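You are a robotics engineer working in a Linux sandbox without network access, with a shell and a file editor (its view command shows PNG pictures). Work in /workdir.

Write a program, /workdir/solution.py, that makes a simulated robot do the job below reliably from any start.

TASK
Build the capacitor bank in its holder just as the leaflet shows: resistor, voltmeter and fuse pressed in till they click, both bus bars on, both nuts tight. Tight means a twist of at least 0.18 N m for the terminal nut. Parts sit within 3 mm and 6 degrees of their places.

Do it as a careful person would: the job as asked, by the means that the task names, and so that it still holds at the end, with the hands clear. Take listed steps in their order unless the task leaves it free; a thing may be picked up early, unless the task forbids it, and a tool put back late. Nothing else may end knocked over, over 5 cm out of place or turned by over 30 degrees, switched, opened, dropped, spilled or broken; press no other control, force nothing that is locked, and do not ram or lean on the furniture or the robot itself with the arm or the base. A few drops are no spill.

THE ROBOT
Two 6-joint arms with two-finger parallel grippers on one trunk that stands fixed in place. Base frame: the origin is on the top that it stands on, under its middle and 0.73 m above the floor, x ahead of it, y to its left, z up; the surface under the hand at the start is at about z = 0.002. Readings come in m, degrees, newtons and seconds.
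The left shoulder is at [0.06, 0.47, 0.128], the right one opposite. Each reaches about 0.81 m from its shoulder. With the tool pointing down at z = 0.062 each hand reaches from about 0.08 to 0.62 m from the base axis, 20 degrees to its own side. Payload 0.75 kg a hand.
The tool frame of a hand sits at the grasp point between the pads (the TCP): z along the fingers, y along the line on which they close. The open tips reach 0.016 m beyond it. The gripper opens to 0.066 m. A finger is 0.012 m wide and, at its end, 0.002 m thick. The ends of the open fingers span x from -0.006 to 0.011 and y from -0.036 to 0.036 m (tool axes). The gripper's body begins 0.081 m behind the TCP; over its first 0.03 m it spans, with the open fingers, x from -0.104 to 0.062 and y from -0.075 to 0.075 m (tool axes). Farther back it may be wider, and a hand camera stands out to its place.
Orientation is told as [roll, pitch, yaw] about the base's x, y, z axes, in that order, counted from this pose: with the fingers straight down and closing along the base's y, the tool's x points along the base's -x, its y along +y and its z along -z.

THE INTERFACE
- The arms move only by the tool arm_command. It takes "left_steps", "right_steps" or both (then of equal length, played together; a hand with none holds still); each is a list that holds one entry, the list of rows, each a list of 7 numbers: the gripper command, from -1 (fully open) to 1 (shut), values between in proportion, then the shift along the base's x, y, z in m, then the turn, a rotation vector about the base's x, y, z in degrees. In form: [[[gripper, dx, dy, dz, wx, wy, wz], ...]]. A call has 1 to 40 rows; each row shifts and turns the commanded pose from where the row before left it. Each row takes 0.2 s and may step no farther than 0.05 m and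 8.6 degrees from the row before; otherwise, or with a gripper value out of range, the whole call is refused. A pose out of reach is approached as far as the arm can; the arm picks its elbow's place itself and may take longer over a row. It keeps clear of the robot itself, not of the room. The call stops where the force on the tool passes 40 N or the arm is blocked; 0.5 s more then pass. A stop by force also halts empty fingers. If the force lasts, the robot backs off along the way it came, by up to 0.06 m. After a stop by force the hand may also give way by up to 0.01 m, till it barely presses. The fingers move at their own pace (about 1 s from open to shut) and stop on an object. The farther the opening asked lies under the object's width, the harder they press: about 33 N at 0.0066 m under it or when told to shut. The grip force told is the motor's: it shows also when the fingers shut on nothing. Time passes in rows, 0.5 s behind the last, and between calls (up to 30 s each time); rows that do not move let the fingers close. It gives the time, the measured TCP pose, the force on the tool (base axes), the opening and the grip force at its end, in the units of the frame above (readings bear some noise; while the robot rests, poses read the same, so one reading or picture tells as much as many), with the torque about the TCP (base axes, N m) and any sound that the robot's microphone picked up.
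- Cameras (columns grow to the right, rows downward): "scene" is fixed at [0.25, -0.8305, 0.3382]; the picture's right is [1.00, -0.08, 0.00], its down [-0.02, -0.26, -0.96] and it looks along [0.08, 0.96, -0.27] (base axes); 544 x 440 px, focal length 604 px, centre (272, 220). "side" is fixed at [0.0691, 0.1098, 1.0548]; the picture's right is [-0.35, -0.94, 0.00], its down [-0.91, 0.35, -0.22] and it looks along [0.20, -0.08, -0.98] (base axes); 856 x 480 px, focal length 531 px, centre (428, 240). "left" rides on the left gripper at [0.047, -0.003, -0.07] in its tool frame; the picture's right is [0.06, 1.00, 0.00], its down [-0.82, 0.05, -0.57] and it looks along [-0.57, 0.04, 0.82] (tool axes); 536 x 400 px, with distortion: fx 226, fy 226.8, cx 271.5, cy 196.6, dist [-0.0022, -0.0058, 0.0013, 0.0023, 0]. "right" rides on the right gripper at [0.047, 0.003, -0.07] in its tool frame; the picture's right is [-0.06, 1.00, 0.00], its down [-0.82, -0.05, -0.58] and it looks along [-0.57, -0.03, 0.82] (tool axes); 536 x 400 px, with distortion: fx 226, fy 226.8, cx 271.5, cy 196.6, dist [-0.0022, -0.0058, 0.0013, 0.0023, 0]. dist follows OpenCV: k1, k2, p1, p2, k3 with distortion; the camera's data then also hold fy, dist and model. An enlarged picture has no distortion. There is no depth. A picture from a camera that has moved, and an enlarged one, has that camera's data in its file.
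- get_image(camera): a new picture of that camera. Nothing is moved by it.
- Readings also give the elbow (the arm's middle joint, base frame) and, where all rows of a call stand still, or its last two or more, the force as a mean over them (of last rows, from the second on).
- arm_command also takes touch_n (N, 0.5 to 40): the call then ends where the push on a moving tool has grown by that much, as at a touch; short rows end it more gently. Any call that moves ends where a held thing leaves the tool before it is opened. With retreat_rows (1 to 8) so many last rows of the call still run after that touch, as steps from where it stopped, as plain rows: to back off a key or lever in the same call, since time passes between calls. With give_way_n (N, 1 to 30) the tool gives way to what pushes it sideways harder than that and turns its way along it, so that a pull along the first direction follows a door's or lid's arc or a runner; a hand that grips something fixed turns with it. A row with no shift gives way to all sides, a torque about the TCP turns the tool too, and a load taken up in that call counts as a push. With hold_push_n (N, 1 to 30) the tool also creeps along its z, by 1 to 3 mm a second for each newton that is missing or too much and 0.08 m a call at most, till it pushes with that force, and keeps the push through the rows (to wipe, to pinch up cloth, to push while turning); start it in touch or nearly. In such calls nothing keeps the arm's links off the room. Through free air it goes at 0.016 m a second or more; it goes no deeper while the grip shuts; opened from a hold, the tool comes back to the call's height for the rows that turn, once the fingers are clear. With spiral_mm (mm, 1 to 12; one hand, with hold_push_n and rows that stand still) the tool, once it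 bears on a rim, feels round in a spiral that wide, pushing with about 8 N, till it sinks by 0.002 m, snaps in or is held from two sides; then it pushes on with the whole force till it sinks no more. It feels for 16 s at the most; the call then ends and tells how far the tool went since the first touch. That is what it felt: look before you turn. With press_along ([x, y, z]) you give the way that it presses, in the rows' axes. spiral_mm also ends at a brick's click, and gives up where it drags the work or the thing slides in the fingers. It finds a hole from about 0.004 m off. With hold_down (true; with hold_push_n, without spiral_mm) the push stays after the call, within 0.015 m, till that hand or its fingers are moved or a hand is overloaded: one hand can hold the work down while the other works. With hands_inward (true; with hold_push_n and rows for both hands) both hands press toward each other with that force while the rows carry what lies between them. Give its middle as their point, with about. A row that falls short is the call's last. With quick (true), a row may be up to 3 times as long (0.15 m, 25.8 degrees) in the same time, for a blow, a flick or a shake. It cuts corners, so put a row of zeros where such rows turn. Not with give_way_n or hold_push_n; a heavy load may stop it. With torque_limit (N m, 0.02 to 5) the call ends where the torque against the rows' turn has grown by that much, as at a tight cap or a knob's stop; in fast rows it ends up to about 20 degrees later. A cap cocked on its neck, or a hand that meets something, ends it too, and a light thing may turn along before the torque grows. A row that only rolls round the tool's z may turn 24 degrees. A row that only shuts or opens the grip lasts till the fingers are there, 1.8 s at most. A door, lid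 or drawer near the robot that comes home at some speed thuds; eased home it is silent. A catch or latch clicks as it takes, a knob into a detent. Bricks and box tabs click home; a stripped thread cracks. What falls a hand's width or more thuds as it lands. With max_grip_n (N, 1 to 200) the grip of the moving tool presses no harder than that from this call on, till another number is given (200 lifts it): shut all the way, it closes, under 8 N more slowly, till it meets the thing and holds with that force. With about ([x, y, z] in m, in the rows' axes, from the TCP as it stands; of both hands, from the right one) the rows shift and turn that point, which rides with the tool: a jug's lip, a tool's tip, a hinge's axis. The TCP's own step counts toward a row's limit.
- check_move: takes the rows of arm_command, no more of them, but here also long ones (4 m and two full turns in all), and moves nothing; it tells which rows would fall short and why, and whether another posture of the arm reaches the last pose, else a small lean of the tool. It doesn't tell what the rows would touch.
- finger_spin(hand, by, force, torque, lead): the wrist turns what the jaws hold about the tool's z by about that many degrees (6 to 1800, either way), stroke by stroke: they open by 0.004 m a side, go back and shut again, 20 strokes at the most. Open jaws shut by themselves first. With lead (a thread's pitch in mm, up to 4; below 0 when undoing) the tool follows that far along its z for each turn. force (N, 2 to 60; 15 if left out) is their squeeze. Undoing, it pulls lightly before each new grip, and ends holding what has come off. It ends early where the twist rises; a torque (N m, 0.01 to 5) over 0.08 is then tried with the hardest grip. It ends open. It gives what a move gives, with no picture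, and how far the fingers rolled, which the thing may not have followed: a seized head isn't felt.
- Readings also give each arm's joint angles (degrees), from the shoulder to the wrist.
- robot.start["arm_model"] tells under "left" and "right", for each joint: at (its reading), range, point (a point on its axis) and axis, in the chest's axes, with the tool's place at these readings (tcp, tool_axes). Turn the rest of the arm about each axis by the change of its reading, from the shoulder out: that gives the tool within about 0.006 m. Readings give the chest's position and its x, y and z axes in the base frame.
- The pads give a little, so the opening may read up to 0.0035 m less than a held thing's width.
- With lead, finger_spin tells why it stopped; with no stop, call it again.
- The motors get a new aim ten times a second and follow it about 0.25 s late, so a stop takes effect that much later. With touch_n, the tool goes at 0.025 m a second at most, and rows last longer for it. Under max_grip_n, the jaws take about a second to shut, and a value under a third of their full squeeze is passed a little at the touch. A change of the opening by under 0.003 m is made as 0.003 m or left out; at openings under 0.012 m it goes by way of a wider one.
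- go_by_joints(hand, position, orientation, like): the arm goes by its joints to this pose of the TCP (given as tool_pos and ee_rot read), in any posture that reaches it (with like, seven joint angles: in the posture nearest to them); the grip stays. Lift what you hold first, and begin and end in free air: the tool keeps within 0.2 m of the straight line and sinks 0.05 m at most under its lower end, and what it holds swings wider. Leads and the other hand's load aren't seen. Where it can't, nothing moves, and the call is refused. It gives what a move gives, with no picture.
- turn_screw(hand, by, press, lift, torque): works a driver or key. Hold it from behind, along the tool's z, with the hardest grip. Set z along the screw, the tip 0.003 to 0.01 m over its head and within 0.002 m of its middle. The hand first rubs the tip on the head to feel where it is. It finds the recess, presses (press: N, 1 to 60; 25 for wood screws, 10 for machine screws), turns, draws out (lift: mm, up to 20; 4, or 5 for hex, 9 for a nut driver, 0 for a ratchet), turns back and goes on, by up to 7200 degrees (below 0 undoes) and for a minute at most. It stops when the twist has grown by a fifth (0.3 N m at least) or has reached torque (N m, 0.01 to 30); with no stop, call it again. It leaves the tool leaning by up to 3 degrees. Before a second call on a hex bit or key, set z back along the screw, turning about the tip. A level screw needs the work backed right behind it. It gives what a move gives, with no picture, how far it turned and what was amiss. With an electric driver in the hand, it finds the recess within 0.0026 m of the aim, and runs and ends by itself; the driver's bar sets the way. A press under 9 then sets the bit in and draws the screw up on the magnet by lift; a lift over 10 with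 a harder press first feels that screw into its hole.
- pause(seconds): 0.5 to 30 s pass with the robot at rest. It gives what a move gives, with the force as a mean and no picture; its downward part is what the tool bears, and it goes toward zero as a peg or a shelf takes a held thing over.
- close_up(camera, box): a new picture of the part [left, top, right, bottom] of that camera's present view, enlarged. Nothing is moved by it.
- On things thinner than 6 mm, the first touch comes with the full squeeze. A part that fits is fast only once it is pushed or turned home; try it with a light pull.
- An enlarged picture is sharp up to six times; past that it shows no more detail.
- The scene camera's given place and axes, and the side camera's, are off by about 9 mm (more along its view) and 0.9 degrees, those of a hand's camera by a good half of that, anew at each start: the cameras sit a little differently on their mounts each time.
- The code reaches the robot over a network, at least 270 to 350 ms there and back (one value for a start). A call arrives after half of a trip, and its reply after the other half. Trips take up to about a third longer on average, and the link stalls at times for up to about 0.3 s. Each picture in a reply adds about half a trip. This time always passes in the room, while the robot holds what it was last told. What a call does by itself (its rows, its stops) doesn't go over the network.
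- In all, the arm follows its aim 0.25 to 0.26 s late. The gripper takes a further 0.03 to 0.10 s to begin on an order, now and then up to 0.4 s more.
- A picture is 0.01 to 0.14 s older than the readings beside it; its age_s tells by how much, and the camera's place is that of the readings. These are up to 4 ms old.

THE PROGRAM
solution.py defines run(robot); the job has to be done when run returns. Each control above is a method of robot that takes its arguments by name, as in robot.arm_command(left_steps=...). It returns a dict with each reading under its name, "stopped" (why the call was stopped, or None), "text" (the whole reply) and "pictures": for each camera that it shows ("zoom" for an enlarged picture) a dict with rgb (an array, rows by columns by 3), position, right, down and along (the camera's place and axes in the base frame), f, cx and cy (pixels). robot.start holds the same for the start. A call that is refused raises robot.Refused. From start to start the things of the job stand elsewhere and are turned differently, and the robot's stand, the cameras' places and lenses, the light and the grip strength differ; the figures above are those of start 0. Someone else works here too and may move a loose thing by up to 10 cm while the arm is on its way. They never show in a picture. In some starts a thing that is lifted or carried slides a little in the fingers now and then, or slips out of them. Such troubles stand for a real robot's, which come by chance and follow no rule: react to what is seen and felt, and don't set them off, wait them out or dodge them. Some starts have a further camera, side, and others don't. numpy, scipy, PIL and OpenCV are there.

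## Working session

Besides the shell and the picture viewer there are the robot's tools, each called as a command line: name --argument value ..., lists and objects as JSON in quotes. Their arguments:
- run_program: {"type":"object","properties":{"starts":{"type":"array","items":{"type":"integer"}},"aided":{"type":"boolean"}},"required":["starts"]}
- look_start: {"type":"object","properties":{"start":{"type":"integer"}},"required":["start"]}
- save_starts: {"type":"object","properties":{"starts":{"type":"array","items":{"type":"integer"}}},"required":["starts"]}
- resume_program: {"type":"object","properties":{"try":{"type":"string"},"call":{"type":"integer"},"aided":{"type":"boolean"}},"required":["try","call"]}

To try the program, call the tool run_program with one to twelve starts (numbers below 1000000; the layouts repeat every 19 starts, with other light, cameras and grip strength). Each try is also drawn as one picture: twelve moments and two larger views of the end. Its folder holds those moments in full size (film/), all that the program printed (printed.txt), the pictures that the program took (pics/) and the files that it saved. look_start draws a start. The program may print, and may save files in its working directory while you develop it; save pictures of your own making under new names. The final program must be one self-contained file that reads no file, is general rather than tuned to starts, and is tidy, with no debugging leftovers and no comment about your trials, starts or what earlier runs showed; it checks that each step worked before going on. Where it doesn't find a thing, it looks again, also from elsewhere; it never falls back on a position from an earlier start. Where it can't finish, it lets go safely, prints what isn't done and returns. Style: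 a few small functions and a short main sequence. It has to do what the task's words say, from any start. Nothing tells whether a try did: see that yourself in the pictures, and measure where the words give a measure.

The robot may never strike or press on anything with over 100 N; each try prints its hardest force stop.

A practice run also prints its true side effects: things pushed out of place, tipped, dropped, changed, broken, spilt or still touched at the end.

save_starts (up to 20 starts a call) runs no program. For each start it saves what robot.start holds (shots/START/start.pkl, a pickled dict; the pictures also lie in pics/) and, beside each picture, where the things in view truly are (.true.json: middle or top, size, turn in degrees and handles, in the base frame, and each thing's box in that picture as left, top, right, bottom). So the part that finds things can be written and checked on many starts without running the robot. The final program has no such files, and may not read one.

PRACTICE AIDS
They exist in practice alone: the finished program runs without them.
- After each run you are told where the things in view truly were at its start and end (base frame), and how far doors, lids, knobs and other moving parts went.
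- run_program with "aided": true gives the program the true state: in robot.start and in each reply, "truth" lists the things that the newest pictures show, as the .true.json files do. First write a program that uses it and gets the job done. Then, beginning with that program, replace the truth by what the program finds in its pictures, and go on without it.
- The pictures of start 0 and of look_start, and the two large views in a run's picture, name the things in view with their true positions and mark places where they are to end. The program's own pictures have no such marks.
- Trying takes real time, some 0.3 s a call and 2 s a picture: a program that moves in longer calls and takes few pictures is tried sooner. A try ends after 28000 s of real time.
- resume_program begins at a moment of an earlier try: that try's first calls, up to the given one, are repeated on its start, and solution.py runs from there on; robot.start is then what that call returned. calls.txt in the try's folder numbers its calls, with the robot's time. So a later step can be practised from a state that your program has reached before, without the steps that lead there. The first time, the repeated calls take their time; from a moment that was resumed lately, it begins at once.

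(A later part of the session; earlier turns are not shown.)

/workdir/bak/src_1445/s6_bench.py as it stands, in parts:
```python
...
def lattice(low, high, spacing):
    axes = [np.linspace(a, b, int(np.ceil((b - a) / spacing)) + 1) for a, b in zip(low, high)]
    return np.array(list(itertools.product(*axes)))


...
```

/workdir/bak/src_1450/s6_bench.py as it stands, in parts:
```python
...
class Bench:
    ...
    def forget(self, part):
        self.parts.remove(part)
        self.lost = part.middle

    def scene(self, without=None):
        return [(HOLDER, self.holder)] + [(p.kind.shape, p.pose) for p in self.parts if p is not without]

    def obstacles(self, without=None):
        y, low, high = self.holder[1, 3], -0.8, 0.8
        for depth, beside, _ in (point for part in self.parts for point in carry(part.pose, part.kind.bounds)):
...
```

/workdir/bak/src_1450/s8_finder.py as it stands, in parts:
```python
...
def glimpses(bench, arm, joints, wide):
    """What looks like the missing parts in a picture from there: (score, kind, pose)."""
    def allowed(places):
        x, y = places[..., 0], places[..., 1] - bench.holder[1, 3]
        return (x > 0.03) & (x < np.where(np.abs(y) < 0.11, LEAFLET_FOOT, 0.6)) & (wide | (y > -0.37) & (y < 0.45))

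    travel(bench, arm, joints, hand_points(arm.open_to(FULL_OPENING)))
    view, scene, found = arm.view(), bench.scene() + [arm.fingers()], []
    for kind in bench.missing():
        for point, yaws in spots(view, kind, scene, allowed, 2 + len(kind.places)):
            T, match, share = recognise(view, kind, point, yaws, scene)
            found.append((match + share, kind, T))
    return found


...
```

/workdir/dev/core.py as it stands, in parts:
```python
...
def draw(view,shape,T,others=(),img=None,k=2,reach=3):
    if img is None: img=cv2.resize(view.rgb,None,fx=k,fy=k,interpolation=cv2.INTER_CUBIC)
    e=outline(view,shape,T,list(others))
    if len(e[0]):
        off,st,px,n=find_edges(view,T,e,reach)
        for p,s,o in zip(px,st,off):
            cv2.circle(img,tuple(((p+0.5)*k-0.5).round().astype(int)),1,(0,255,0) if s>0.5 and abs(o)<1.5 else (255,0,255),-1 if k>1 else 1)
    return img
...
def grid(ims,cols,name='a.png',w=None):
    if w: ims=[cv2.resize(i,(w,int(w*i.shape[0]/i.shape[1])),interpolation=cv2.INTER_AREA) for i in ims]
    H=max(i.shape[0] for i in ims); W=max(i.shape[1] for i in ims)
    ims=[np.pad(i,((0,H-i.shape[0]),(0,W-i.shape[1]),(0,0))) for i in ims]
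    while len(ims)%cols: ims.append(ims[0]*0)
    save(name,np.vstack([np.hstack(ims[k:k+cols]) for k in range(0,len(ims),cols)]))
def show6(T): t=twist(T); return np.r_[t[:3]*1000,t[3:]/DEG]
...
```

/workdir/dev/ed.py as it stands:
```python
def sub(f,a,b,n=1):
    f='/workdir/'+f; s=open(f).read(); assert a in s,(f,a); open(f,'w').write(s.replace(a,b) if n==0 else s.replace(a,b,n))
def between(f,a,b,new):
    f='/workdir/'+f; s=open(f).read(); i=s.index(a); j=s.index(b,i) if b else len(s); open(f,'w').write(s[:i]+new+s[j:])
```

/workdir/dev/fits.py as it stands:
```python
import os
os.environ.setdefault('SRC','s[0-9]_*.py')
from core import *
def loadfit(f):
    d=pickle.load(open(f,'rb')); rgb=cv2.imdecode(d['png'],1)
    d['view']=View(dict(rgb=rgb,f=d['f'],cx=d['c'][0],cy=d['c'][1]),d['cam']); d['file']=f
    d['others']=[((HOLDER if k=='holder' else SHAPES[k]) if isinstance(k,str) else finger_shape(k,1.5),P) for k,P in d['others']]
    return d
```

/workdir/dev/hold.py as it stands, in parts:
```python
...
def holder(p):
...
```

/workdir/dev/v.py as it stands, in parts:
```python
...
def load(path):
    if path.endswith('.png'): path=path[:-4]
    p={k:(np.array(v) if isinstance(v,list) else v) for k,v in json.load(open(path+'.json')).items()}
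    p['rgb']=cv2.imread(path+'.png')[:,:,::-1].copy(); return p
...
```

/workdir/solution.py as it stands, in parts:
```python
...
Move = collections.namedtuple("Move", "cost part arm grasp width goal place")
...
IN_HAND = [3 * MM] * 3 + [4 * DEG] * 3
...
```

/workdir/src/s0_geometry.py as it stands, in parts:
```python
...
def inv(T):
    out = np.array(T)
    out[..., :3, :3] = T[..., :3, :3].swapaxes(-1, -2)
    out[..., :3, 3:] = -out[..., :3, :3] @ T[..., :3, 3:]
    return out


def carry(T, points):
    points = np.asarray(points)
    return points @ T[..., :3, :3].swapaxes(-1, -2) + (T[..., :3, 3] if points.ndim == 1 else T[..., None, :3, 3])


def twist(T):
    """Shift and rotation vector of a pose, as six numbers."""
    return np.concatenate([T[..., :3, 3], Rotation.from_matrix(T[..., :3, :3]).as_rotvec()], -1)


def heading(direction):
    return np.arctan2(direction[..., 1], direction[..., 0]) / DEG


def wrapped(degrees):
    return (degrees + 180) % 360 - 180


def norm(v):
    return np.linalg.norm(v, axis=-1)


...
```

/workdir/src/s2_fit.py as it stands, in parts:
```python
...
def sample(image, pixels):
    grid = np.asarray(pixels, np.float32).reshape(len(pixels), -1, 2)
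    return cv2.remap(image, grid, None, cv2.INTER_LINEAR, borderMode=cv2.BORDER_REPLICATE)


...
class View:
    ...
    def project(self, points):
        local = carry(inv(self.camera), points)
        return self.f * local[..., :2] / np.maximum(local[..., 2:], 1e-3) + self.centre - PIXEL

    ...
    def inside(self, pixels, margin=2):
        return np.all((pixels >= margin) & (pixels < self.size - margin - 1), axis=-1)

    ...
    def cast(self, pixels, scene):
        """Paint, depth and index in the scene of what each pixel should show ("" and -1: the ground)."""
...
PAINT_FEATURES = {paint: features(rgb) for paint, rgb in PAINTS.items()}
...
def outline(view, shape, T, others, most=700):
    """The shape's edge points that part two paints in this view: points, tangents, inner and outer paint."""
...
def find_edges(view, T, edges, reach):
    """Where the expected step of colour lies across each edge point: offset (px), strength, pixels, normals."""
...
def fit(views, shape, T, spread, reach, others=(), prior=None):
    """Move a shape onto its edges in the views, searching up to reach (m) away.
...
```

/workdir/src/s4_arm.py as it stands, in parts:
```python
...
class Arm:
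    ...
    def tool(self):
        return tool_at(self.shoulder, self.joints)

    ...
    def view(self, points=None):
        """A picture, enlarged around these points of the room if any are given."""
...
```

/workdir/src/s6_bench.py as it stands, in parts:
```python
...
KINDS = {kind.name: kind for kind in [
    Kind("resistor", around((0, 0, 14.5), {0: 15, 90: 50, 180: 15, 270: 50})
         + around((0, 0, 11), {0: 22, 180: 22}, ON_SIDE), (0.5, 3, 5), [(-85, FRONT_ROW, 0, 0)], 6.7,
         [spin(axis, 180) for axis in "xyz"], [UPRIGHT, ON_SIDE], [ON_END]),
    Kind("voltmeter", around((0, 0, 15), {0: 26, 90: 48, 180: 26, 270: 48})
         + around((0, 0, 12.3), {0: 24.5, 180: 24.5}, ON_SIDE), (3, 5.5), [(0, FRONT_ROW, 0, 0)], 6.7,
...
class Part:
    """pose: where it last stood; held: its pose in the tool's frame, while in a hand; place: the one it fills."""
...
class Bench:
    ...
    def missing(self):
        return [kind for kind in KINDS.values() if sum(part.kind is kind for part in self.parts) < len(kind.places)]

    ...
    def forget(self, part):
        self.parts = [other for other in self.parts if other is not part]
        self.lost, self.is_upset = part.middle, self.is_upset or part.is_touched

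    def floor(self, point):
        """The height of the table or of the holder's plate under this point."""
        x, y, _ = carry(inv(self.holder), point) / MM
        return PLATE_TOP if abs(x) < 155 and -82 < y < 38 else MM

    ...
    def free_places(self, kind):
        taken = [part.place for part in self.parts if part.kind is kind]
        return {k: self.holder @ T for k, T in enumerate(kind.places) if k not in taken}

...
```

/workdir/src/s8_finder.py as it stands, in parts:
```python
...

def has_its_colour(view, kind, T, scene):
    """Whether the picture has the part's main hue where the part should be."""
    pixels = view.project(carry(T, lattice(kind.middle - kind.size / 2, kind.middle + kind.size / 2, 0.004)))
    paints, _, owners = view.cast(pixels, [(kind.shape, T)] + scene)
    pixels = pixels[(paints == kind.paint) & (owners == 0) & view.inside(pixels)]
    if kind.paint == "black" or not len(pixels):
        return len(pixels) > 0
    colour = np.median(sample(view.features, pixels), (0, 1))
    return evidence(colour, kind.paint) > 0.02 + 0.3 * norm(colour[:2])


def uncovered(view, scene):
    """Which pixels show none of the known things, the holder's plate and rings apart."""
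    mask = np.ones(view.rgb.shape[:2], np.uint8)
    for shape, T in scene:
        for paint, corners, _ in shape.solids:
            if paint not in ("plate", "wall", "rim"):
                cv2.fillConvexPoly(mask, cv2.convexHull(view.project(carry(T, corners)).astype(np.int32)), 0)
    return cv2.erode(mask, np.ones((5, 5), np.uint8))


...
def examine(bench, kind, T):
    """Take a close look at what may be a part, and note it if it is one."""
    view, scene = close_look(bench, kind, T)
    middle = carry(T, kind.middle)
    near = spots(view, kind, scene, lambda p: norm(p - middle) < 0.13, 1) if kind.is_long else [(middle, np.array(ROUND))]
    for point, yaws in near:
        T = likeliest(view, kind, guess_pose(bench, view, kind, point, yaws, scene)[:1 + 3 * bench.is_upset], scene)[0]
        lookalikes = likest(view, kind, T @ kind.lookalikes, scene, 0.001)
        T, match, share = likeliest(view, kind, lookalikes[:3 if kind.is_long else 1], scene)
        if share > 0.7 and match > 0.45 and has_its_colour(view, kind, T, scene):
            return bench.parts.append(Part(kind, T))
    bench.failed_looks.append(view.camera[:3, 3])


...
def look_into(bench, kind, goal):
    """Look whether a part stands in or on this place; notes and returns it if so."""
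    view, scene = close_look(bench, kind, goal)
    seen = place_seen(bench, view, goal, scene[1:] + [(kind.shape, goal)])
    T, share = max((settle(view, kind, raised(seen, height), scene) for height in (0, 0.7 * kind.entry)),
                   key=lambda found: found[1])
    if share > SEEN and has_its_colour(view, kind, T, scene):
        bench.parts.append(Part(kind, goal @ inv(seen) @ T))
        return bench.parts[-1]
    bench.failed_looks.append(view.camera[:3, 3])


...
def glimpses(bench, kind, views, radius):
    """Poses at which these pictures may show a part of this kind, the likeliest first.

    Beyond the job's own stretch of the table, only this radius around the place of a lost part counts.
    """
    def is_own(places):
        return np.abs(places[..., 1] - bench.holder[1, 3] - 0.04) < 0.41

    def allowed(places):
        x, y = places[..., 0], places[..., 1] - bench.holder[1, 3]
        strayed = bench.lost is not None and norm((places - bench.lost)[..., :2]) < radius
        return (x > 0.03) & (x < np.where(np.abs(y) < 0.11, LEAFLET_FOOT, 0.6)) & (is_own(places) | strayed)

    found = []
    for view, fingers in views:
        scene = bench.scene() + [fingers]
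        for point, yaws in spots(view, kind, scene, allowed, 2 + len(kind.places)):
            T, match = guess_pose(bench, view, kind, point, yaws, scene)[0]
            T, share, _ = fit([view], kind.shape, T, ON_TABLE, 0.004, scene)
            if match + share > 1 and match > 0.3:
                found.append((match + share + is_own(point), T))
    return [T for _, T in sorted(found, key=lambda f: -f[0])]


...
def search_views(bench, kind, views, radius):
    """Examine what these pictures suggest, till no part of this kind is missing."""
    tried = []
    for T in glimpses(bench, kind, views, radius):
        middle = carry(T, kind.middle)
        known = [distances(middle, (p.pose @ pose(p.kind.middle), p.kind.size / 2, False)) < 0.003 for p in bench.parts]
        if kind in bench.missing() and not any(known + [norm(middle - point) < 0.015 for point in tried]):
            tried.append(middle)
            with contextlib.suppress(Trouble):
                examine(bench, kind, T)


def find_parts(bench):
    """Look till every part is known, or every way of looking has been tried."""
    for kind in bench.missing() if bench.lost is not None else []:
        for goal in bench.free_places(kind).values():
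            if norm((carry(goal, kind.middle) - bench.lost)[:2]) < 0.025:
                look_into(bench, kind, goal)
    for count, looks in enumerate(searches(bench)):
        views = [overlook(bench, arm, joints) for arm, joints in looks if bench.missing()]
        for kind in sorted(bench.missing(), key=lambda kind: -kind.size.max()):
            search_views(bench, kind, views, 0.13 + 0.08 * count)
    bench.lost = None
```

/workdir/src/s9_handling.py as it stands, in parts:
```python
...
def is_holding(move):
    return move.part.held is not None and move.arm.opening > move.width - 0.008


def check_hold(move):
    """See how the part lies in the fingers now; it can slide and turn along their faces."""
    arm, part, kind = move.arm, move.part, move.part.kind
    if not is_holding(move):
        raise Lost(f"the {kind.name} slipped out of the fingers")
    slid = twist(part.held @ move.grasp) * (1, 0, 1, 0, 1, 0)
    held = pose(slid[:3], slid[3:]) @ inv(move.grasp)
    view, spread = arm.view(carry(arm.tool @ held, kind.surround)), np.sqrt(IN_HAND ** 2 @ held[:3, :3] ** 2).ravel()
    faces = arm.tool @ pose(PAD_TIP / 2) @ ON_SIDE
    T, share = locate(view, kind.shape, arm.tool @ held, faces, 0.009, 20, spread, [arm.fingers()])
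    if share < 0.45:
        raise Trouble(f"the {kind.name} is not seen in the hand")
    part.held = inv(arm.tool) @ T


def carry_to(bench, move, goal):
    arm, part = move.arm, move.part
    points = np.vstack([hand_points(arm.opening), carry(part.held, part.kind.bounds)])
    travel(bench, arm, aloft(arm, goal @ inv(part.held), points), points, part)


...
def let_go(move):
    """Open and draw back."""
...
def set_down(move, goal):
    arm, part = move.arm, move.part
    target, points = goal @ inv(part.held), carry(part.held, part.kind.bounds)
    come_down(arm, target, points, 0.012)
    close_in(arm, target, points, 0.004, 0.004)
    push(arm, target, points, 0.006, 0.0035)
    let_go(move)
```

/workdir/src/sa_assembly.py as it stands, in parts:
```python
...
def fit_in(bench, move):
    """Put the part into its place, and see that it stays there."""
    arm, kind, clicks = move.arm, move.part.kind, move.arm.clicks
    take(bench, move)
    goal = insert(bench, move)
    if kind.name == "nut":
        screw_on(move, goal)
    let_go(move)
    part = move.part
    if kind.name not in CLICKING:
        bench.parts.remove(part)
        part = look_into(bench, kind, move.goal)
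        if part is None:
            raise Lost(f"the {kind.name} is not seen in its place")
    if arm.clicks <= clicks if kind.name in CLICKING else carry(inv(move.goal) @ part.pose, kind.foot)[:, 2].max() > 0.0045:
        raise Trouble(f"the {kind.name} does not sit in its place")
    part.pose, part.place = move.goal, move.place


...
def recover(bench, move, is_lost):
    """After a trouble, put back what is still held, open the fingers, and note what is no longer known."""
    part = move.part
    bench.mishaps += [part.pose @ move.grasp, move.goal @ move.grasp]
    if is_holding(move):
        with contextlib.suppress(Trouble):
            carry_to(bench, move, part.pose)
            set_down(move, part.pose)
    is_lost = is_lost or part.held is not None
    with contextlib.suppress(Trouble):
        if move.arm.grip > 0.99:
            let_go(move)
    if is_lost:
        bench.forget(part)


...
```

```bash
cd /workdir/dev; python3 - <<'E'
from ed import *
F='src/sa_assembly.py'
sub(F,'''    if is_holding(move):
        with contextlib.suppress(Trouble):
            carry_to(bench, move, part.pose)
            set_down(move, part.pose)
    is_lost = is_lost or part.held is not None
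    with contextlib.suppress(Trouble):
        if move.arm.grip > 0.99:
            let_go(move)
    if is_lost:
        bench.forget(part)
''','''    with contextlib.suppress(Trouble):
        if is_holding(move):
            carry_to(bench, move, part.pose)
    with contextlib.suppress(Trouble):
        if is_holding(move):
            set_down(move, part.pose)
    is_lost = is_lost or part.held is not None
    with contextlib.suppress(Trouble):
        if move.arm.grip > 0.99:
            let_go(move)
    if is_lost:
        bench.is_upset |= part.is_touched
        bench.forget(part)
''')
sub(F,'bench.parts.remove(part)','bench.forget(part)',0)
sub('src/s6_bench.py','''        self.lost, self.is_upset = part.middle, self.is_upset or part.is_touched
''','''        self.lost = part.middle

    def note(self, kind, T):
        self.parts.append(Part(kind, T))
        self.lost = self.lost if self.missing() else None
        return self.parts[-1]
''')
sub('src/s8_finder.py','return bench.parts.append(Part(kind, T))','return bench.note(kind, T)')
sub('src/s8_finder.py','''        bench.parts.append(Part(kind, goal @ inv(seen) @ T))
        return bench.parts[-1]
''','''        return bench.note(kind, goal @ inv(seen) @ T)
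''')
sub('src/s8_finder.py','''        for goal in bench.free_places(kind).values():
            if norm(''','''        for goal in bench.free_places(kind).values():
            if bench.lost is not None and norm(''')
sub('src/s8_finder.py','''for kind in bench.missing() if bench.lost is not None else []:''','''for kind in bench.missing():''')
E
cat > c1.py <<'E'
from fits import *
import collections
R=collections.defaultdict(list)
for s in range(100,110):
    for f in sorted(glob.glob(f'/workdir/runs/024_start{s}/fits/*.pkl')):
        d=pickle.load(open(f,'rb'))
        if d['who'] not in('examine','look_at') or d['name'] in('holder','black bar'): continue
        d=loadfit(f); v=d['view']; kind=KINDS[d['name']]; T=d['out']; scene=d['others']
        e=outline(v,kind.shape,T,scene)
        if not len(e[0]): continue
        off,st,_,_=find_edges(v,T,e,3); share=(st*(abs(off)<1.5)).mean()
        if share<0.6: continue
        pixels = v.project(carry(T, lattice(kind.middle - kind.size / 2, kind.middle + kind.size / 2, 0.004)))
        paints, _, owners = v.cast(pixels, [(kind.shape, T)] + scene)
        pixels = pixels[(paints == kind.paint) & (owners == 0) & v.inside(pixels)]
        c=np.median(sample(v.features,pixels),(0,1))
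        R[d['name'],s].append((round(wrapped(heading(c)-heading(PAINT_FEATURES[kind.paint]))),round(float(norm(c[:2])),2)))
for k in sorted(R):
    a=np.array(R[k]); print(k,len(a),'hue',a[:,0].min(),np.median(a[:,0]),a[:,0].max(),'sat',a[:,1].min(),np.median(a[:,1]))
E
OMP_NUM_THREADS=1 python3 c1.py
```

```text
('can', 100) 16 hue -5.0 -2.0 3.0 sat 0.09 0.22
('can', 101) 19 hue -3.0 0.0 7.0 sat 0.09 0.19
('can', 102) 16 hue -5.0 -2.0 5.0 sat 0.13 0.23
('can', 103) 15 hue -3.0 -2.0 4.0 sat 0.12 0.19
('can', 104) 19 hue -6.0 -3.0 1.0 sat 0.12 0.21
('can', 105) 20 hue -4.0 -2.0 10.0 sat 0.1 0.21
('can', 106) 4 hue -3.0 0.0 33.0 sat 0.09 0.175
('can', 107) 20 hue -5.0 -4.0 1.0 sat 0.09 0.19
('can', 108) 16 hue -5.0 -3.5 0.0 sat 0.16 0.22
('can', 109) 4 hue -19.0 -4.0 11.0 sat 0.12 0.16
('fuse', 100) 7 hue 0.0 2.0 3.0 sat 0.21 0.32
('fuse', 101) 12 hue 1.0 5.0 25.0 sat 0.12 0.24
('fuse', 102) 6 hue 0.0 3.5 5.0 sat 0.21 0.305
('fuse', 103) 9 hue -1.0 3.0 8.0 sat 0.18 0.22
('fuse', 104) 36 hue -2.0 3.0 4.0 sat 0.23 0.32
('fuse', 105) 7 hue -3.0 0.0 3.0 sat 0.3 0.39
('fuse', 106) 23 hue 9.0 24.0 27.0 sat 0.12 0.24
('fuse', 107) 7 hue 0.0 5.0 8.0 sat 0.22 0.25
('fuse', 108) 6 hue 0.0 7.0 10.0 sat 0.21 0.26
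('fuse', 109) 15 hue 24.0 24.0 41.0 sat 0.21 0.25
('nut', 100) 12 hue -4.0 2.5 10.0 sat 0.0 0.21000000000000002
('nut', 101) 2 hue -5.0 -3.0 -1.0 sat 0.23 0.245
('nut', 102) 2 hue -6.0 -6.0 -6.0 sat 0.27 0.27
('nut', 103) 2 hue -7.0 -5.0 -3.0 sat 0.25 0.265
('nut', 104) 32 hue 0.0 12.0 18.0 sat 0.0 0.10500000000000001
('nut', 105) 8 hue -6.0 -5.0 -3.0 sat 0.22 0.28
('nut', 106) 2 hue -5.0 1.0 7.0 sat 0.18 0.225
('nut', 107) 9 hue -2.0 7.0 18.0 sat 0.05 0.19
('nut', 108) 11 hue -5.0 -2.0 3.0 sat 0.19 0.24
('nut', 109) 2 hue -4.0 -4.0 -4.0 sat 0.27 0.275
('red bar', 100) 7 hue 0.0 1.0 2.0 sat 0.35 0.39
('red bar', 101) 1 hue 1.0 1.0 1.0 sat 0.35 0.35
('red bar', 102) 1 hue 3.0 3.0 3.0 sat 0.39 0.39
('red bar', 103) 1 hue 3.0 3.0 3.0 sat 0.34 0.34
('red bar', 104) 4 hue 0.0 0.5 1.0 sat 0.31 0.375
('red bar', 105) 12 hue 2.0 2.0 2.0 sat 0.43 0.53
('red bar', 106) 1 hue 2.0 2.0 2.0 sat 0.26 0.26
('red bar', 107) 4 hue 1.0 1.0 1.0 sat 0.33 0.405
('red bar', 108) 8 hue 1.0 1.5 2.0 sat 0.29 0.335
('red bar', 109) 1 hue 2.0 2.0 2.0 sat 0.39 0.39
('resistor', 100) 10 hue -1.0 0.0 1.0 sat 0.19 0.21
('resistor', 101) 10 hue -7.0 -4.0 0.0 sat 0.16 0.19
('resistor', 102) 10 hue -7.0 -5.0 -4.0 sat 0.18 0.21
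('resistor', 103) 12 hue -13.0 -7.0 -2.0 sat 0.13 0.175
('resistor', 104) 10 hue 2.0 3.0 4.0 sat 0.18 0.21
('resistor', 105) 10 hue -11.0 -8.5 -5.0 sat 0.2 0.21
('resistor', 106) 7 hue -14.0 -8.0 -5.0 sat 0.15 0.18
('resistor', 107) 10 hue -5.0 -1.5 0.0 sat 0.18 0.2
('resistor', 108) 9 hue -9.0 -3.0 -3.0 sat 0.2 0.21
('resistor', 109) 12 hue -16.0 -7.0 -4.0 sat 0.12 0.18
('voltmeter', 100) 4 hue 0.0 1.0 4.0 sat 0.24 0.26
('voltmeter', 101) 4 hue -2.0 -2.0 1.0 sat 0.22 0.28
('voltmeter', 102) 4 hue -6.0 -4.0 -3.0 sat 0.27 0.28
('voltmeter', 103) 4 hue -10.0 -7.0 -1.0 sat 0.1 0.26
('voltmeter', 104) 4 hue -1.0 0.0 1.0 sat 0.24 0.255
('voltmeter', 105) 4 hue -9.0 -8.5 -6.0 sat 0.31 0.33
('voltmeter', 106) 5 hue -2.0 5.0 7.0 sat 0.07 0.1
('voltmeter', 107) 4 hue -1.0 0.5 7.0 sat 0.21 0.245
('voltmeter', 108) 7 hue -3.0 4.0 9.0 sat 0.14 0.24
('voltmeter', 109) 4 hue -5.0 -1.5 1.0 sat 0.11 0.265
```

```bash
cd /workdir/dev; sed -i 's/c=np.median(sample(v.features,pixels),(0,1))/c=np.mean(sample(v.features,pixels),(0,1))/; s/if not len(e\[0\]): continue/if not len(e[0]) or d["name"] not in ("nut","fuse","voltmeter"): continue/' c1.py; cat >> c1.py <<'E'
for k in (('fuse',101),('fuse',106),('nut',100),('nut',104),('nut',107)): print(k,R[k])
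E
OMP_NUM_THREADS=1 python3 c1.py
```

```text
('fuse', 100) 7 hue 0.0 1.0 2.0 sat 0.25 0.3
('fuse', 101) 12 hue 1.0 3.0 26.0 sat 0.18 0.255
('fuse', 102) 6 hue 0.0 2.5 5.0 sat 0.19 0.305
('fuse', 103) 9 hue -1.0 3.0 4.0 sat 0.22 0.27
('fuse', 104) 36 hue -1.0 2.0 3.0 sat 0.25 0.32
('fuse', 105) 7 hue -3.0 0.0 2.0 sat 0.3 0.36
('fuse', 106) 23 hue 6.0 20.0 24.0 sat 0.13 0.23
('fuse', 107) 7 hue 1.0 2.0 6.0 sat 0.27 0.28
('fuse', 108) 6 hue 1.0 5.5 9.0 sat 0.25 0.275
('fuse', 109) 15 hue 25.0 25.0 33.0 sat 0.21 0.23
('nut', 100) 12 hue -4.0 0.5 3.0 sat 0.06 0.195
('nut', 101) 2 hue -5.0 -2.5 0.0 sat 0.22 0.22999999999999998
('nut', 102) 2 hue -6.0 -6.0 -6.0 sat 0.24 0.24
('nut', 103) 2 hue -7.0 -4.0 -1.0 sat 0.23 0.245
('nut', 104) 32 hue -2.0 8.0 14.0 sat 0.05 0.11
('nut', 105) 8 hue -6.0 -6.0 -3.0 sat 0.2 0.26
('nut', 106) 2 hue -5.0 0.5 6.0 sat 0.18 0.215
('nut', 107) 9 hue -3.0 5.0 14.0 sat 0.06 0.18
('nut', 108) 11 hue -7.0 -3.0 0.0 sat 0.2 0.23
('nut', 109) 2 hue -4.0 -4.0 -4.0 sat 0.25 0.255
('voltmeter', 100) 4 hue -3.0 0.0 2.0 sat 0.24 0.26
('voltmeter', 101) 4 hue -3.0 -3.0 -3.0 sat 0.22 0.265
('voltmeter', 102) 4 hue -6.0 -5.0 -4.0 sat 0.26 0.275
('voltmeter', 103) 4 hue -9.0 -7.5 -6.0 sat 0.2 0.265
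('voltmeter', 104) 4 hue -2.0 -0.5 0.0 sat 0.23 0.245
('voltmeter', 105) 4 hue -9.0 -8.5 -7.0 sat 0.31 0.315
('voltmeter', 106) 5 hue -5.0 -1.0 0.0 sat 0.12 0.14
('voltmeter', 107) 4 hue -2.0 -0.5 4.0 sat 0.21 0.24
('voltmeter', 108) 7 hue -3.0 3.0 6.0 sat 0.16 0.23
('voltmeter', 109) 4 hue -4.0 -2.5 0.0 sat 0.2 0.28
('fuse', 101) [(2, 0.35), (1, 0.34), (1, 0.35), (26, 0.2), (25, 0.2), (4, 0.27), (4, 0.26), (2, 0.34), (4, 0.23), (4, 0.18), (2, 0.21), (1, 0.25)]
('fuse', 106) [(6, 0.22), (9, 0.13), (7, 0.15), (24, 0.22), (21, 0.23), (20, 0.25), (14, 0.24), (20, 0.24), (19, 0.23), (20, 0.21), (20, 0.22), (20, 0.23), (20, 0.23), (20, 0.23), (20, 0.23), (20, 0.22), (20, 0.22), (19, 0.24), (20, 0.22), (19, 0.24), (21, 0.22), (21, 0.22), (19, 0.24)]
('nut', 100) [(3, 0.18), (1, 0.06), (3, 0.19), (0, 0.21), (1, 0.2), (-3, 0.23), (1, 0.07), (1, 0.09), (-1, 0.09), (-4, 0.24), (-4, 0.24), (-2, 0.22)]
('nut', 104) [(1, 0.05), (0, 0.22), (9, 0.12), (8, 0.09), (-2, 0.23), (9, 0.12), (8, 0.1), (10, 0.1), (10, 0.08), (14, 0.09), (9, 0.08), (12, 0.12), (9, 0.07), (10, 0.13), (8, 0.08), (11, 0.13), (9, 0.06), (13, 0.1), (8, 0.08), (9, 0.12), (9, 0.08), (8, 0.13), (8, 0.08), (5, 0.17), (4, 0.12), (3, 0.18), (2, 0.18), (3, 0.18), (8, 0.13), (8, 0.08), (9, 0.13), (8, 0.08)]
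('nut', 107) [(5, 0.07), (7, 0.18), (14, 0.17), (1, 0.22), (-3, 0.24), (-1, 0.23), (-2, 0.23), (9, 0.06), (9, 0.07)]
```

```bash
cd /workdir/dev; python3 - <<'E'
from ed import *
F='src/s8_finder.py'
between(F,'def has_its_colour','def uncovered','''def has_its_colour(view, kind, T, scene, leeway=28):
    """Whether the picture has the part's main hue, to within so many degrees, where the part should be."""
    pixels = view.project(carry(T, lattice(kind.middle - kind.size / 2, kind.middle + kind.size / 2, 0.004)))
    paints, _, owners = view.cast(pixels, [(kind.shape, T)] + scene)
    pixels = pixels[(paints == kind.paint) & (owners == 0) & view.inside(pixels)]
    if kind.paint == "black" or not len(pixels):
        return len(pixels) > 0
    colour = sample(view.features, pixels).mean((0, 1))
    return norm(colour[:2]) > 0.035 and abs(wrapped(heading(colour) - heading(PAINT_FEATURES[kind.paint]))) < leeway


''')
sub(F,'has_its_colour(view, kind, T, scene):\n            return bench.note','has_its_colour(view, kind, T, scene, 28 if bench.is_own(point) else 13):\n            return bench.note')
sub(F,'''    def is_own(places):
        return np.abs(places[..., 1] - bench.holder[1, 3] - 0.04) < 0.41

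''','')
sub(F,'(is_own(places) | strayed)','(bench.is_own(places) | strayed)')
sub(F,'share + is_own(point)','share + bench.is_own(point)')
sub('src/s6_bench.py','''    def floor(self, point):''','''    def is_own(self, points):
        """Whether these points lie on the stretch of the table that belongs to this job."""
        return np.abs(points[..., 1] - self.holder[1, 3] - 0.04) < 0.41

    def floor(self, point):''')
E
cat > c2.py <<'E'
# check_hold on logged pictures, old vs new
os_=__import__('os'); os_.environ['SRC']='s*_*.py'
from fits import *
import time
ims=[]; pat=sys.argv[1]
class FA:
    pass
for s in range(100,110):
    seen=set()
    for f in sorted(glob.glob(f'/workdir/runs/024_start{s}/fits/*_{pat}*.pkl')):
        d=pickle.load(open(f,'rb'))
        if d['who']!='check_hold': continue
        d=loadfit(f); v=d['view']; kind=KINDS[d['name']]; fing=d['others'][0]; tool=fing[1]
        held0=inv(tool)@d['T']; tw=twist(held0@kind.grasps); g=kind.grasps[(norm(tw[:,:3])/.003+norm(tw[:,3:])/.05).argmin()]
        a=FA(); a.tool=tool; a.opening=1; a.view=lambda p:v; a.fingers=lambda:fing
        p=Part(kind,None); p.held=held0; m=Move(0,p,a,g,0.01,None,None)
        import core; res=[]; _l=core.locate
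        def loc(*x): r=_l(*x); res.append(r); return r
        core.locate=loc; t=time.time()
        try: check_hold(m)
        except Trouble: pass
        core.locate=_l; T,sh=res[0]
        print(f[18:-4],f'{sh:.2f} new',show6(inv(tool)@T@g),'old',show6(inv(tool)@d['out']@g),f'{time.time()-t:.1f}')
        if len(sys.argv)>2:
            im=draw(v,kind.shape,T,[fing],k=1); cv2.putText(im,f[23:-4].replace('/fits',''),(5,20),0,.6,(255,255,0),2); ims.append((sh,im))
if ims: grid([i for _,i in sorted(ims,key=lambda x:x[0])[:20]],5,w=320)
E
OMP_NUM_THREADS=1 python3 c2.py black 1; OMP_NUM_THREADS=1 python3 c2.py red
```

```text
start100/fits/458_black 0.79 new [-3.3   0.45 -3.29  0.42  9.87  0.49] old [-1.68  0.03  2.97 -0.15 -1.61  0.31] 0.2
start100/fits/460_black 0.98 new [-0.76  0.35  0.14  0.29 -0.27  0.35] old [-0.78  0.94  0.1   1.74 -0.27  0.93] 0.0
start100/fits/484_black 0.99 new [-0.04  0.8   0.03  1.21 -0.56 -0.22] old [-0.01  0.82 -0.02  1.44 -0.58 -0.08] 0.0
start100/fits/486_black 0.80 new [ 0.17  0.59 -0.06  0.75 -0.77 -0.19] old [ 0.17  0.68 -0.04  1.01 -0.78 -0.15] 0.2
start100/fits/489_black 0.82 new [ 0.16  0.51 -0.03  0.53 -0.67 -0.19] old [ 0.15  0.59 -0.03  0.75 -0.68 -0.18] 0.1
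start101/fits/580_black 1.00 new [-0.23  0.64 -0.24  1.16  0.59  0.04] old [-0.96 -0.38  0.02 -1.64  1.29 -1.47] 0.0
start101/fits/582_black 0.95 new [ 0.09  0.59 -0.28  1.06  0.35  0.1 ] old [-0.11  0.69 -0.2   1.22  0.52  0.18] 0.0
start102/fits/388_black 0.85 new [ 0.7  -0.2   0.08 -0.76 -2.66 -0.21] old [ 0.35 -0.14  1.55 -1.26 -2.02 -0.49] 0.1
start102/fits/390_black 0.77 new [-0.32 -0.04 -5.25 -0.45 -0.01  0.41] old [-2.27  0.09  0.25 -1.    0.62  0.29] 0.1
start102/fits/393_black 0.82 new [ 1.09  0.17 -4.91  0.04 -2.19  0.61] old [-4.63  0.62  3.8  -0.28 -4.57 -3.01] 0.1
start104/fits/670_black 0.96 new [ 0.38 -0.69  0.5  -1.49  0.07 -0.15] old [ 0.23 -0.89  0.61 -1.98  0.07 -0.15] 0.0
start104/fits/672_black 0.78 new [ 0.83 -0.39  0.79 -1.13 -0.4  -0.21] old [ 0.8  -0.5   0.64 -1.47 -0.34 -0.21] 0.1
start104/fits/675_black 0.80 new [ 0.72  0.23  0.43  0.33  0.04 -0.19] old [ 0.6  -0.63 -0.28 -1.99  0.36 -0.18] 0.1
start104/fits/699_black 0.80 new [ 0.62 -0.07  2.22 -0.44 -0.77 -0.02] old [ 0.65 -0.61  2.22 -1.79 -0.78 -0.07] 0.1
start104/fits/701_black 0.83 new [ 0.6   0.   -1.97 -0.26 -0.62  0.02] old [ 0.6  -0.88 -2.08 -2.16 -0.56  0.01] 0.2
start104/fits/704_black 0.85 new [ 0.6   0.07  1.97 -0.13 -0.7   0.  ] old [ 0.62 -0.83  1.8  -2.4  -0.62 -0.03] 0.1
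start104/fits/719_black 0.84 new [ 0.55 -0.06  1.87 -0.57 -0.4  -0.23] old [ 0.56 -0.83  1.77 -2.52 -0.35 -0.23] 0.1
start105/fits/426_black 0.80 new [-1.05  0.29 -0.3   0.31  0.18 -0.35] old [-1.31  1.05  0.54  1.51  1.32 -1.29] 0.1
start105/fits/428_black 0.79 new [-0.96  0.2  -0.79  0.03  0.12 -0.21] old [-1.09  1.17 -0.27  1.82  1.15 -1.43] 0.1
start105/fits/452_black 0.99 new [ 1.02  0.75  1.19  1.3  -0.34  0.21] old [ 1.02  0.8   1.12  1.51 -0.31  0.24] 0.0
start105/fits/454_black 0.82 new [ 1.05  0.58  1.34  0.76 -0.33  0.16] old [ 1.04  0.69  1.28  1.07 -0.3   0.16] 0.1
start105/fits/457_black 0.83 new [ 1.06  0.59  1.49  0.77 -0.56  0.18] old [ 1.    0.81  1.3   1.32 -0.36  0.16] 0.1
start107/fits/428_black 0.67 new [-1.08  0.67  0.86  0.8   0.77  0.12] old [-1.06  0.95  0.69  1.7   0.87  0.56] 0.2
start107/fits/430_black 0.70 new [-3.21  0.69 -3.15  0.91 11.28  0.23] old [-2.79  0.42  3.71  0.78  0.78  0.29] 0.1
start107/fits/452_black 0.61 new [-2.24  0.6  -0.03  1.02  8.87  0.51] old [-1.04  0.06  5.54 -1.7  -0.16  1.48] 0.1
start107/fits/454_black 0.51 new [-2.02  0.43  0.05  0.61  8.18  0.43] old [-0.09  0.72  7.15  1.74 -3.17  0.9 ] 0.2
start107/fits/457_black 0.59 new [-2.43  0.51 -0.9   0.88  9.43  0.57] old [-0.47  0.63  7.1   1.38 -2.42  0.75] 0.1
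start108/fits/396_black 0.98 new [ 0.36  0.46  1.32  0.13 -0.6   0.3 ] old [ 0.38  0.51  0.81  0.57 -0.54  0.43] 0.0
start108/fits/398_black 0.80 new [ 0.26  0.65  0.6   0.68 -0.4   0.19] old [ 0.27  0.76  0.5   1.08 -0.4   0.28] 0.1
start108/fits/401_black 0.82 new [ 0.23  0.72  0.57  0.81 -0.31  0.17] old [ 0.24  0.82  0.59  1.16 -0.37  0.24] 0.1
start100/fits/516_red_b 1.00 new [-0.16 -0.53 -0.46 -0.84 -0.73 -0.07] old [-0.14 -0.64 -0.48 -1.1  -0.77 -0.15] 0.0
start100/fits/518_red_b 0.99 new [-0.16 -0.43 -0.13 -0.67 -0.99 -0.07] old [-0.19 -0.72 -0.2  -1.41 -0.92 -0.34] 0.0
start100/fits/542_red_b 0.99 new [-1.01 -0.24  0.2  -0.58 -0.47 -0.08] old [-0.94 -0.81  0.34 -1.97 -0.54 -0.09] 0.0
start100/fits/544_red_b 0.93 new [-0.73 -0.35  1.31 -0.98 -1.08 -0.14] old [-0.69 -0.9   0.6  -2.5  -0.82 -0.13] 0.0
start100/fits/547_red_b 0.97 new [-0.61 -0.08  0.19 -0.62 -0.69 -0.07] old [-0.66 -0.92  0.46 -2.6  -0.8  -0.1 ] 0.0
start104/fits/749_red_b 0.95 new [-0.8  -0.18 -0.21  0.01 -1.13  0.21] old [-1.24 -0.48  0.37 -0.63 -0.03  0.27] 0.0
start104/fits/751_red_b 0.90 new [-0.85 -0.34 -0.08 -0.2  -1.35  0.09] old [-1.57 -0.79  1.16 -0.96  0.44  0.29] 0.0
start104/fits/754_red_b 0.88 new [-0.84 -0.3  -0.4  -0.15 -1.15  0.08] old [-1.62 -0.78  1.17 -0.9   0.71  0.32] 0.2
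start105/fits/483_red_b 0.94 new [-2.39  0.35 -1.08  0.59 -0.93 -0.13] old [-2.52  0.41 -1.28  0.77 -0.77 -0.17] 0.2
start105/fits/485_red_b 0.88 new [-2.34  0.1  -1.4   0.38 -0.86 -0.3 ] old [-2.47  0.26 -1.52  0.79 -0.74 -0.37] 0.2
start105/fits/488_red_b 0.90 new [-2.38  0.19 -1.52  0.65 -0.75 -0.36] old [-2.55  0.49 -1.63  1.38 -0.62 -0.49] 0.1
start105/fits/514_red_b 0.87 new [-2.68  0.08  1.59  0.5  -0.94 -0.32] old [ 1.13  0.03 -0.98  0.47 -1.18 -0.38] 0.1
start105/fits/516_red_b 0.87 new [-2.78 -0.05  1.78  0.25 -0.95 -0.26] old [ 1.02 -0.05  0.37  0.45 -1.68 -0.23] 0.1
start105/fits/519_red_b 0.83 new [-2.81 -0.07  1.94  0.16 -1.02 -0.26] old [ 2.19 -0.49  0.33 -0.56 -2.12 -0.03] 0.1
start105/fits/532_red_b 0.91 new [-2.7   0.03  1.98  0.48 -0.95 -0.34] old [ 2.25 -0.55  0.33 -0.61 -2.06 -0.05] 0.1
start105/fits/545_red_b 0.91 new [-2.66 -0.05  1.87  0.36 -1.52 -0.29] old [ 2.37 -0.62  0.2  -0.67 -2.6   0.02] 0.1
start105/fits/557_red_b 0.89 new [-2.62 -0.09  1.76  0.18 -2.15 -0.34] old [ 2.46 -0.65 -0.01 -0.79 -3.21 -0.04] 0.1
start105/fits/572_red_b 0.88 new [-2.58 -0.06  1.43  0.46 -2.01 -0.2 ] old [ 2.9  -0.71 -0.17 -0.79 -3.32  0.15] 0.1
start105/fits/583_red_b 0.89 new [-2.34 -0.12  1.49  0.11 -3.37 -0.36] old [ 2.63 -0.58 -0.34 -0.64 -4.25 -0.16] 0.1
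start105/fits/618_red_b 0.88 new [-1.56  0.25  5.28  0.69  0.47 -0.26] old [-1.65  0.23  4.4   0.83  0.97 -0.33] 0.1
start105/fits/620_red_b 0.87 new [-1.45  0.3   1.05  0.75  0.23 -0.25] old [-1.56  0.56  0.94  1.27  0.34 -0.35] 0.1
start105/fits/623_red_b 0.84 new [-1.33 -0.09  1.26 -0.06  0.31 -0.13] old [-1.78  0.62  1.15  1.39  0.56 -0.4 ] 0.1
start105/fits/650_red_b 0.85 new [-1.48  0.17  4.2   0.51  0.31 -0.35] old [-2.17  0.23  4.37  0.66  0.52 -0.4 ] 0.1
start105/fits/652_red_b 0.87 new [-2.02  0.37  1.    0.75 -0.15 -0.34] old [-2.1   0.68  0.92  1.37 -0.07 -0.45] 0.1
start105/fits/655_red_b 0.85 new [-2.14  0.43  1.18  0.92  0.05 -0.39] old [-2.23  0.63  1.07  1.35  0.13 -0.48] 0.1
start107/fits/483_red_b 0.95 new [ 0.37 -0.22 -1.44 -0.13 -0.49 -0.04] old [ 0.38 -0.31 -1.39 -0.33 -0.53 -0.08] 0.0
start107/fits/485_red_b 0.91 new [ 0.28 -0.32 -1.17 -0.06 -0.71 -0.19] old [ 0.33 -0.86 -1.05 -1.4  -0.81 -0.43] 0.0
start107/fits/488_red_b 0.91 new [ 0.26 -0.31 -1.37 -0.18 -0.61 -0.22] old [ 0.29 -0.95 -1.24 -1.8  -0.7  -0.51] 0.0
start107/fits/503_red_b 0.84 new [ 0.29 -0.15 -1.42  0.01 -0.74 -0.12] old [ 0.41 -1.34 -1.21 -2.83 -0.92 -0.66] 0.2
start108/fits/428_red_b 0.94 new [-0.65 -0.02  1.75  0.02 -1.07 -0.09] old [-0.7   1.07  1.7   2.6  -1.05 -0.53] 0.0
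start108/fits/430_red_b 0.92 new [-0.67  0.16  1.05  0.14 -0.84 -0.02] old [-0.81  0.66  0.79  1.33 -0.71 -0.22] 0.0
start108/fits/433_red_b 0.79 new [-0.7  -0.01  0.69 -0.31 -0.66  0.09] old [-0.78  0.08  0.46 -0.1  -0.59  0.05] 0.1
start108/fits/460_red_b 0.64 new [-4.51  0.02  1.93  0.14 12.01  0.17] old [-1.54  0.95  1.14  2.23  1.82  1.22] 0.2
start108/fits/462_red_b 0.70 new [-2.    0.59  0.47  1.07  2.16  0.12] old [-3.4   1.81  1.12  2.64  2.1  -0.55] 0.1
start108/fits/465_red_b 0.68 new [-1.89  0.14 -0.52  0.68  2.66 -0.04] old [-3.64  1.53  0.32  2.58  2.72 -0.65] 0.1
start108/fits/476_red_b 0.66 new [-4.64  0.16  0.69 -0.09 16.38 -0.44] old [-5.45  1.78  7.    3.73 -0.02  0.17] 0.1
start108/fits/500_red_b 0.81 new [ 0.98  0.54  3.01  1.22 11.47 -0.26] old [-0.04  0.37  0.87  1.9  -3.18  2.4 ] 0.1
start108/fits/502_red_b 0.87 new [ 1.08  1.28  4.67  2.   10.61 -0.11] old [-2.81 -0.05  5.86  1.74 -5.08  1.3 ] 0.1
start108/fits/505_red_b 0.86 new [ 3.45  0.64  3.46  1.11  0.42 -0.21] old [-4.53  1.76 14.71  2.63 -1.88 -1.26] 0.2
start108/fits/519_red_b 0.84 new [2.39 0.35 3.45 0.97 6.7  0.15] old [-2.82  0.82 14.44  2.6  -4.34 -0.16] 0.1
start108/fits/533_red_b 0.83 new [2.26 0.14 3.65 0.41 7.33 0.19] old [-1.45  4.15 12.38  8.49 -1.28 -0.85] 0.1
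```

View /workdir/pics/a.png

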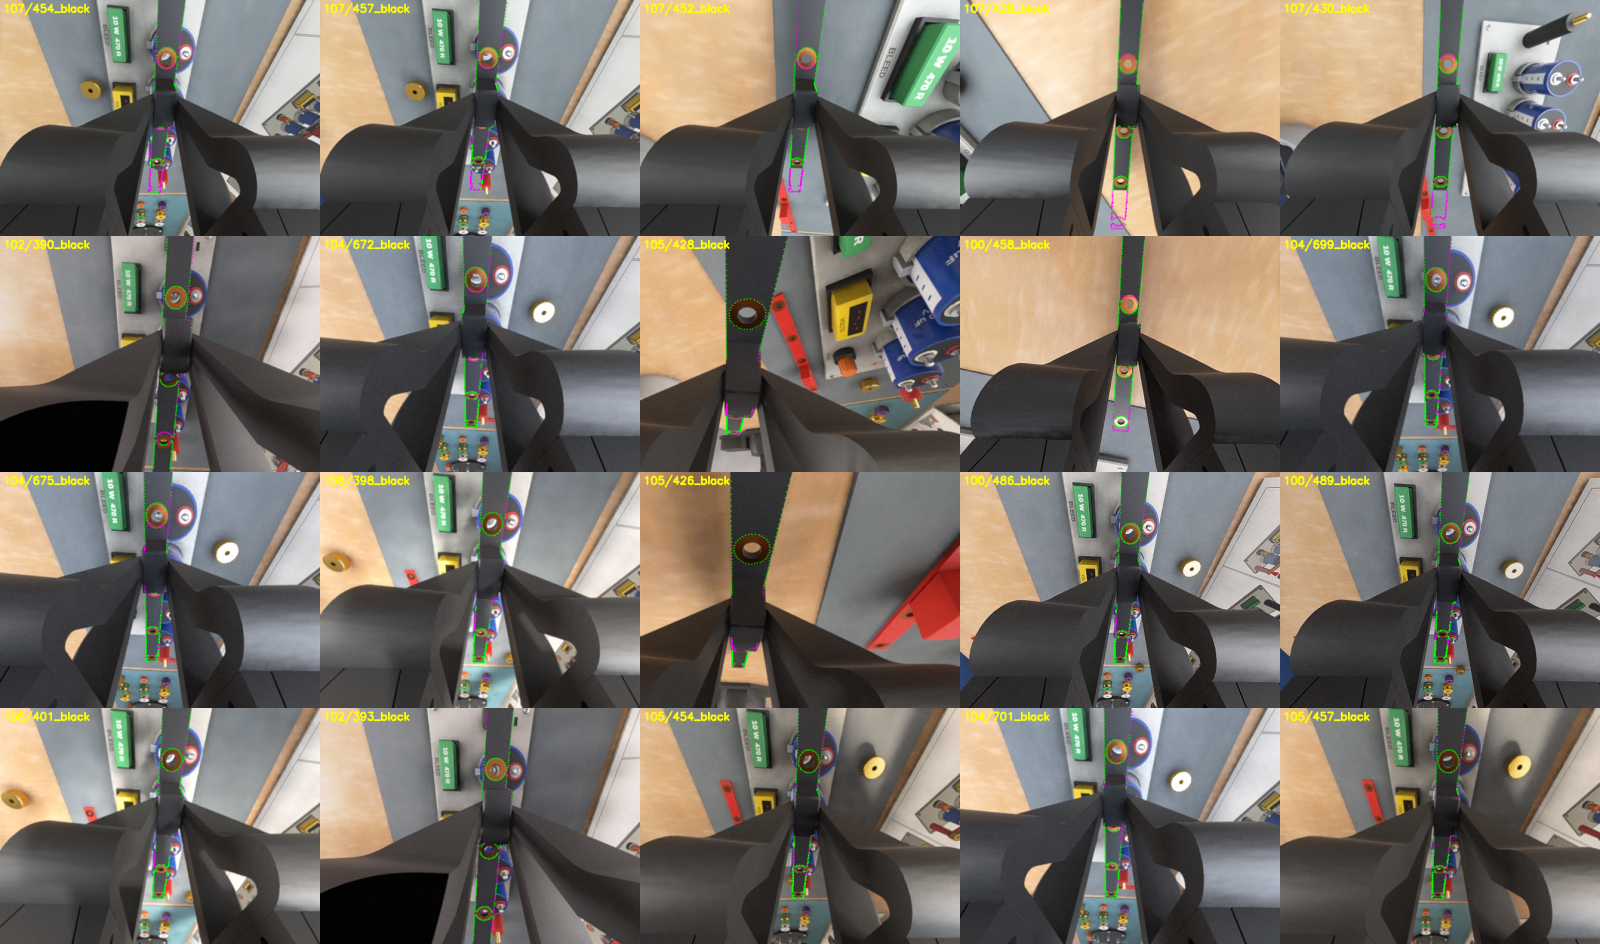

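```bash
cd /workdir/dev; grep -E '^\[4(4[6-9]|5[0-9]|60) ' ../runs/024_start100/log.txt | cut -c1-220; cat > c3.py <<'E'
from fits import *
ims=[]
for f in ['100/fits/458_black','100/fits/460_black']:
    d=loadfit(f'/workdir/runs/024_start{f}.pkl'); v=d['view']; kind=KINDS[d['name']]; fing=d['others'][0]; tool=fing[1]
    held0=inv(tool)@d['T']; tw=twist(held0@kind.grasps); g=kind.grasps[(norm(tw[:,:3])/.003+norm(tw[:,3:])/.05).argmin()]
    print(show6(held0@g))
    T=tool@inv(g); ims.append(draw(v,kind.shape,T,[fing])[:,350:750])
    T,sh,_=fit([v],kind.shape,T,IN_HAND.ravel(),.004,[fing]); print(sh,show6(inv(tool)@T@g)); ims.append(draw(v,kind.shape,T,[fing])[:,350:750])
grid(ims,4)
E
OMP_NUM_THREADS=1 python3 c3.py
```

```text
[447  893.0]   fit look_at can share 0.88 moved [-0.8 -0.2 -0.1  0.2 -0.1  0.2] at [367.7 -15.4  10. ]
[447  893.0] RESULT [ 0. -0.  0.  0.  0.  0.] (array([369., -17.,  45.]), [(-90.0, 0)]) goal [365.2 -15.3  45.3]
[447  893.0] CHECKPOINT black bar call 447
[447  893.0] MOVE black bar cost 2.6 left lean -19>-20 width 12 from [ 98.3 118.1  13.5] to [225. 140.   1.] place None
[449  898.7]   fit look_at black bar share 1.00 moved [ 1.6  1.6  0.1 -5.1 -0.2  0.4] at [ 97.4 115.5   0.2]
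[451  901.0]   fit look_at black bar share 0.91 moved [ 0.5  0.4 -0.1  4.   0.2  0. ] at [ 97.  115.1   0. ]
[454  906.3]     trim miss [ 0.3 -0.6  1.6] max 0.7 rot [ 0.6  0.1 -0.1] z 12.5 lag [ 0.9 -2.2  5.6] F [ 2.  -3.4  2. ] short 1.0
[455  907.8]     trim miss [-0.2 -0.8  0.9] max 0.8 rot [-0.1 -0.1 -0.1] z 9.3 lag [ 1.3 -1.5  5.3] F [ 0.8 -2.9  2.3] short 0.3
[456  909.7]     opening 0 -> 13.0 force 33.5 tool moved [-0.2  0.7  1.1  0.2 -0.  -0.2]
[457  911.5]       TRUTH black bus bar [101. 117.  37.] 10.0 1
[458  911.5]   fit check_hold black bar share 0.69 moved [-0.5 -0.1 -0.5  1.9  0.8 -0.2] at [ 96.5 116.6  21.4]
[458  911.5]   fit check_hold black bar share 0.42 moved [-0.5 -0.4  0.4 -0.5  1.9  0.3] at [ 92.1 116.4  29.4]
[458  911.5]   fit check_hold black bar share 0.33 moved [ 0.3 -0.5  2.4  0.5 -0.8 -1.5] at [100.8 117.7  17.9]
[458  911.5]   fit check_hold black bar share 0.59 moved [-1.2 -0.3  3.5  2.  -1.6  0.2] at [ 94.8 116.4  18.7]
[458  911.5]   fit check_hold black bar share 0.40 moved [-2.2  0.   0.5 -0.8  1.6  1.3] at [ 91.6 115.6  22.7]
[458  911.5]   fit check_hold black bar share 0.38 moved [ 0.5  0.   0.6  0.3 -0.3 -0.2] at [ 98.9 116.5   9.5]
[458  911.5] held [-0.8  0.8 -0.2  1.4 -0.7  0.9] 0.013
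[460  917.6]   fit check_hold black bar share 0.99 moved [ 0.3  0.   0.   0.3 -0.4  0.1] at [225.3 139.3 105.2]
[460  917.6] held [-0.8  0.9  0.1  1.7 -0.3  0.9] 0.013
[-2.15  0.02  3.1  -0.29 -1.92  0.04]
0.45651809535218657 [ 0.02  0.22 -0.23 -0.    0.73  0.33]
[-0.8   0.8  -0.18  1.43 -0.72  0.89]
0.9841897233201581 [-0.71  0.35  0.02  0.34 -0.19  0.36]
```

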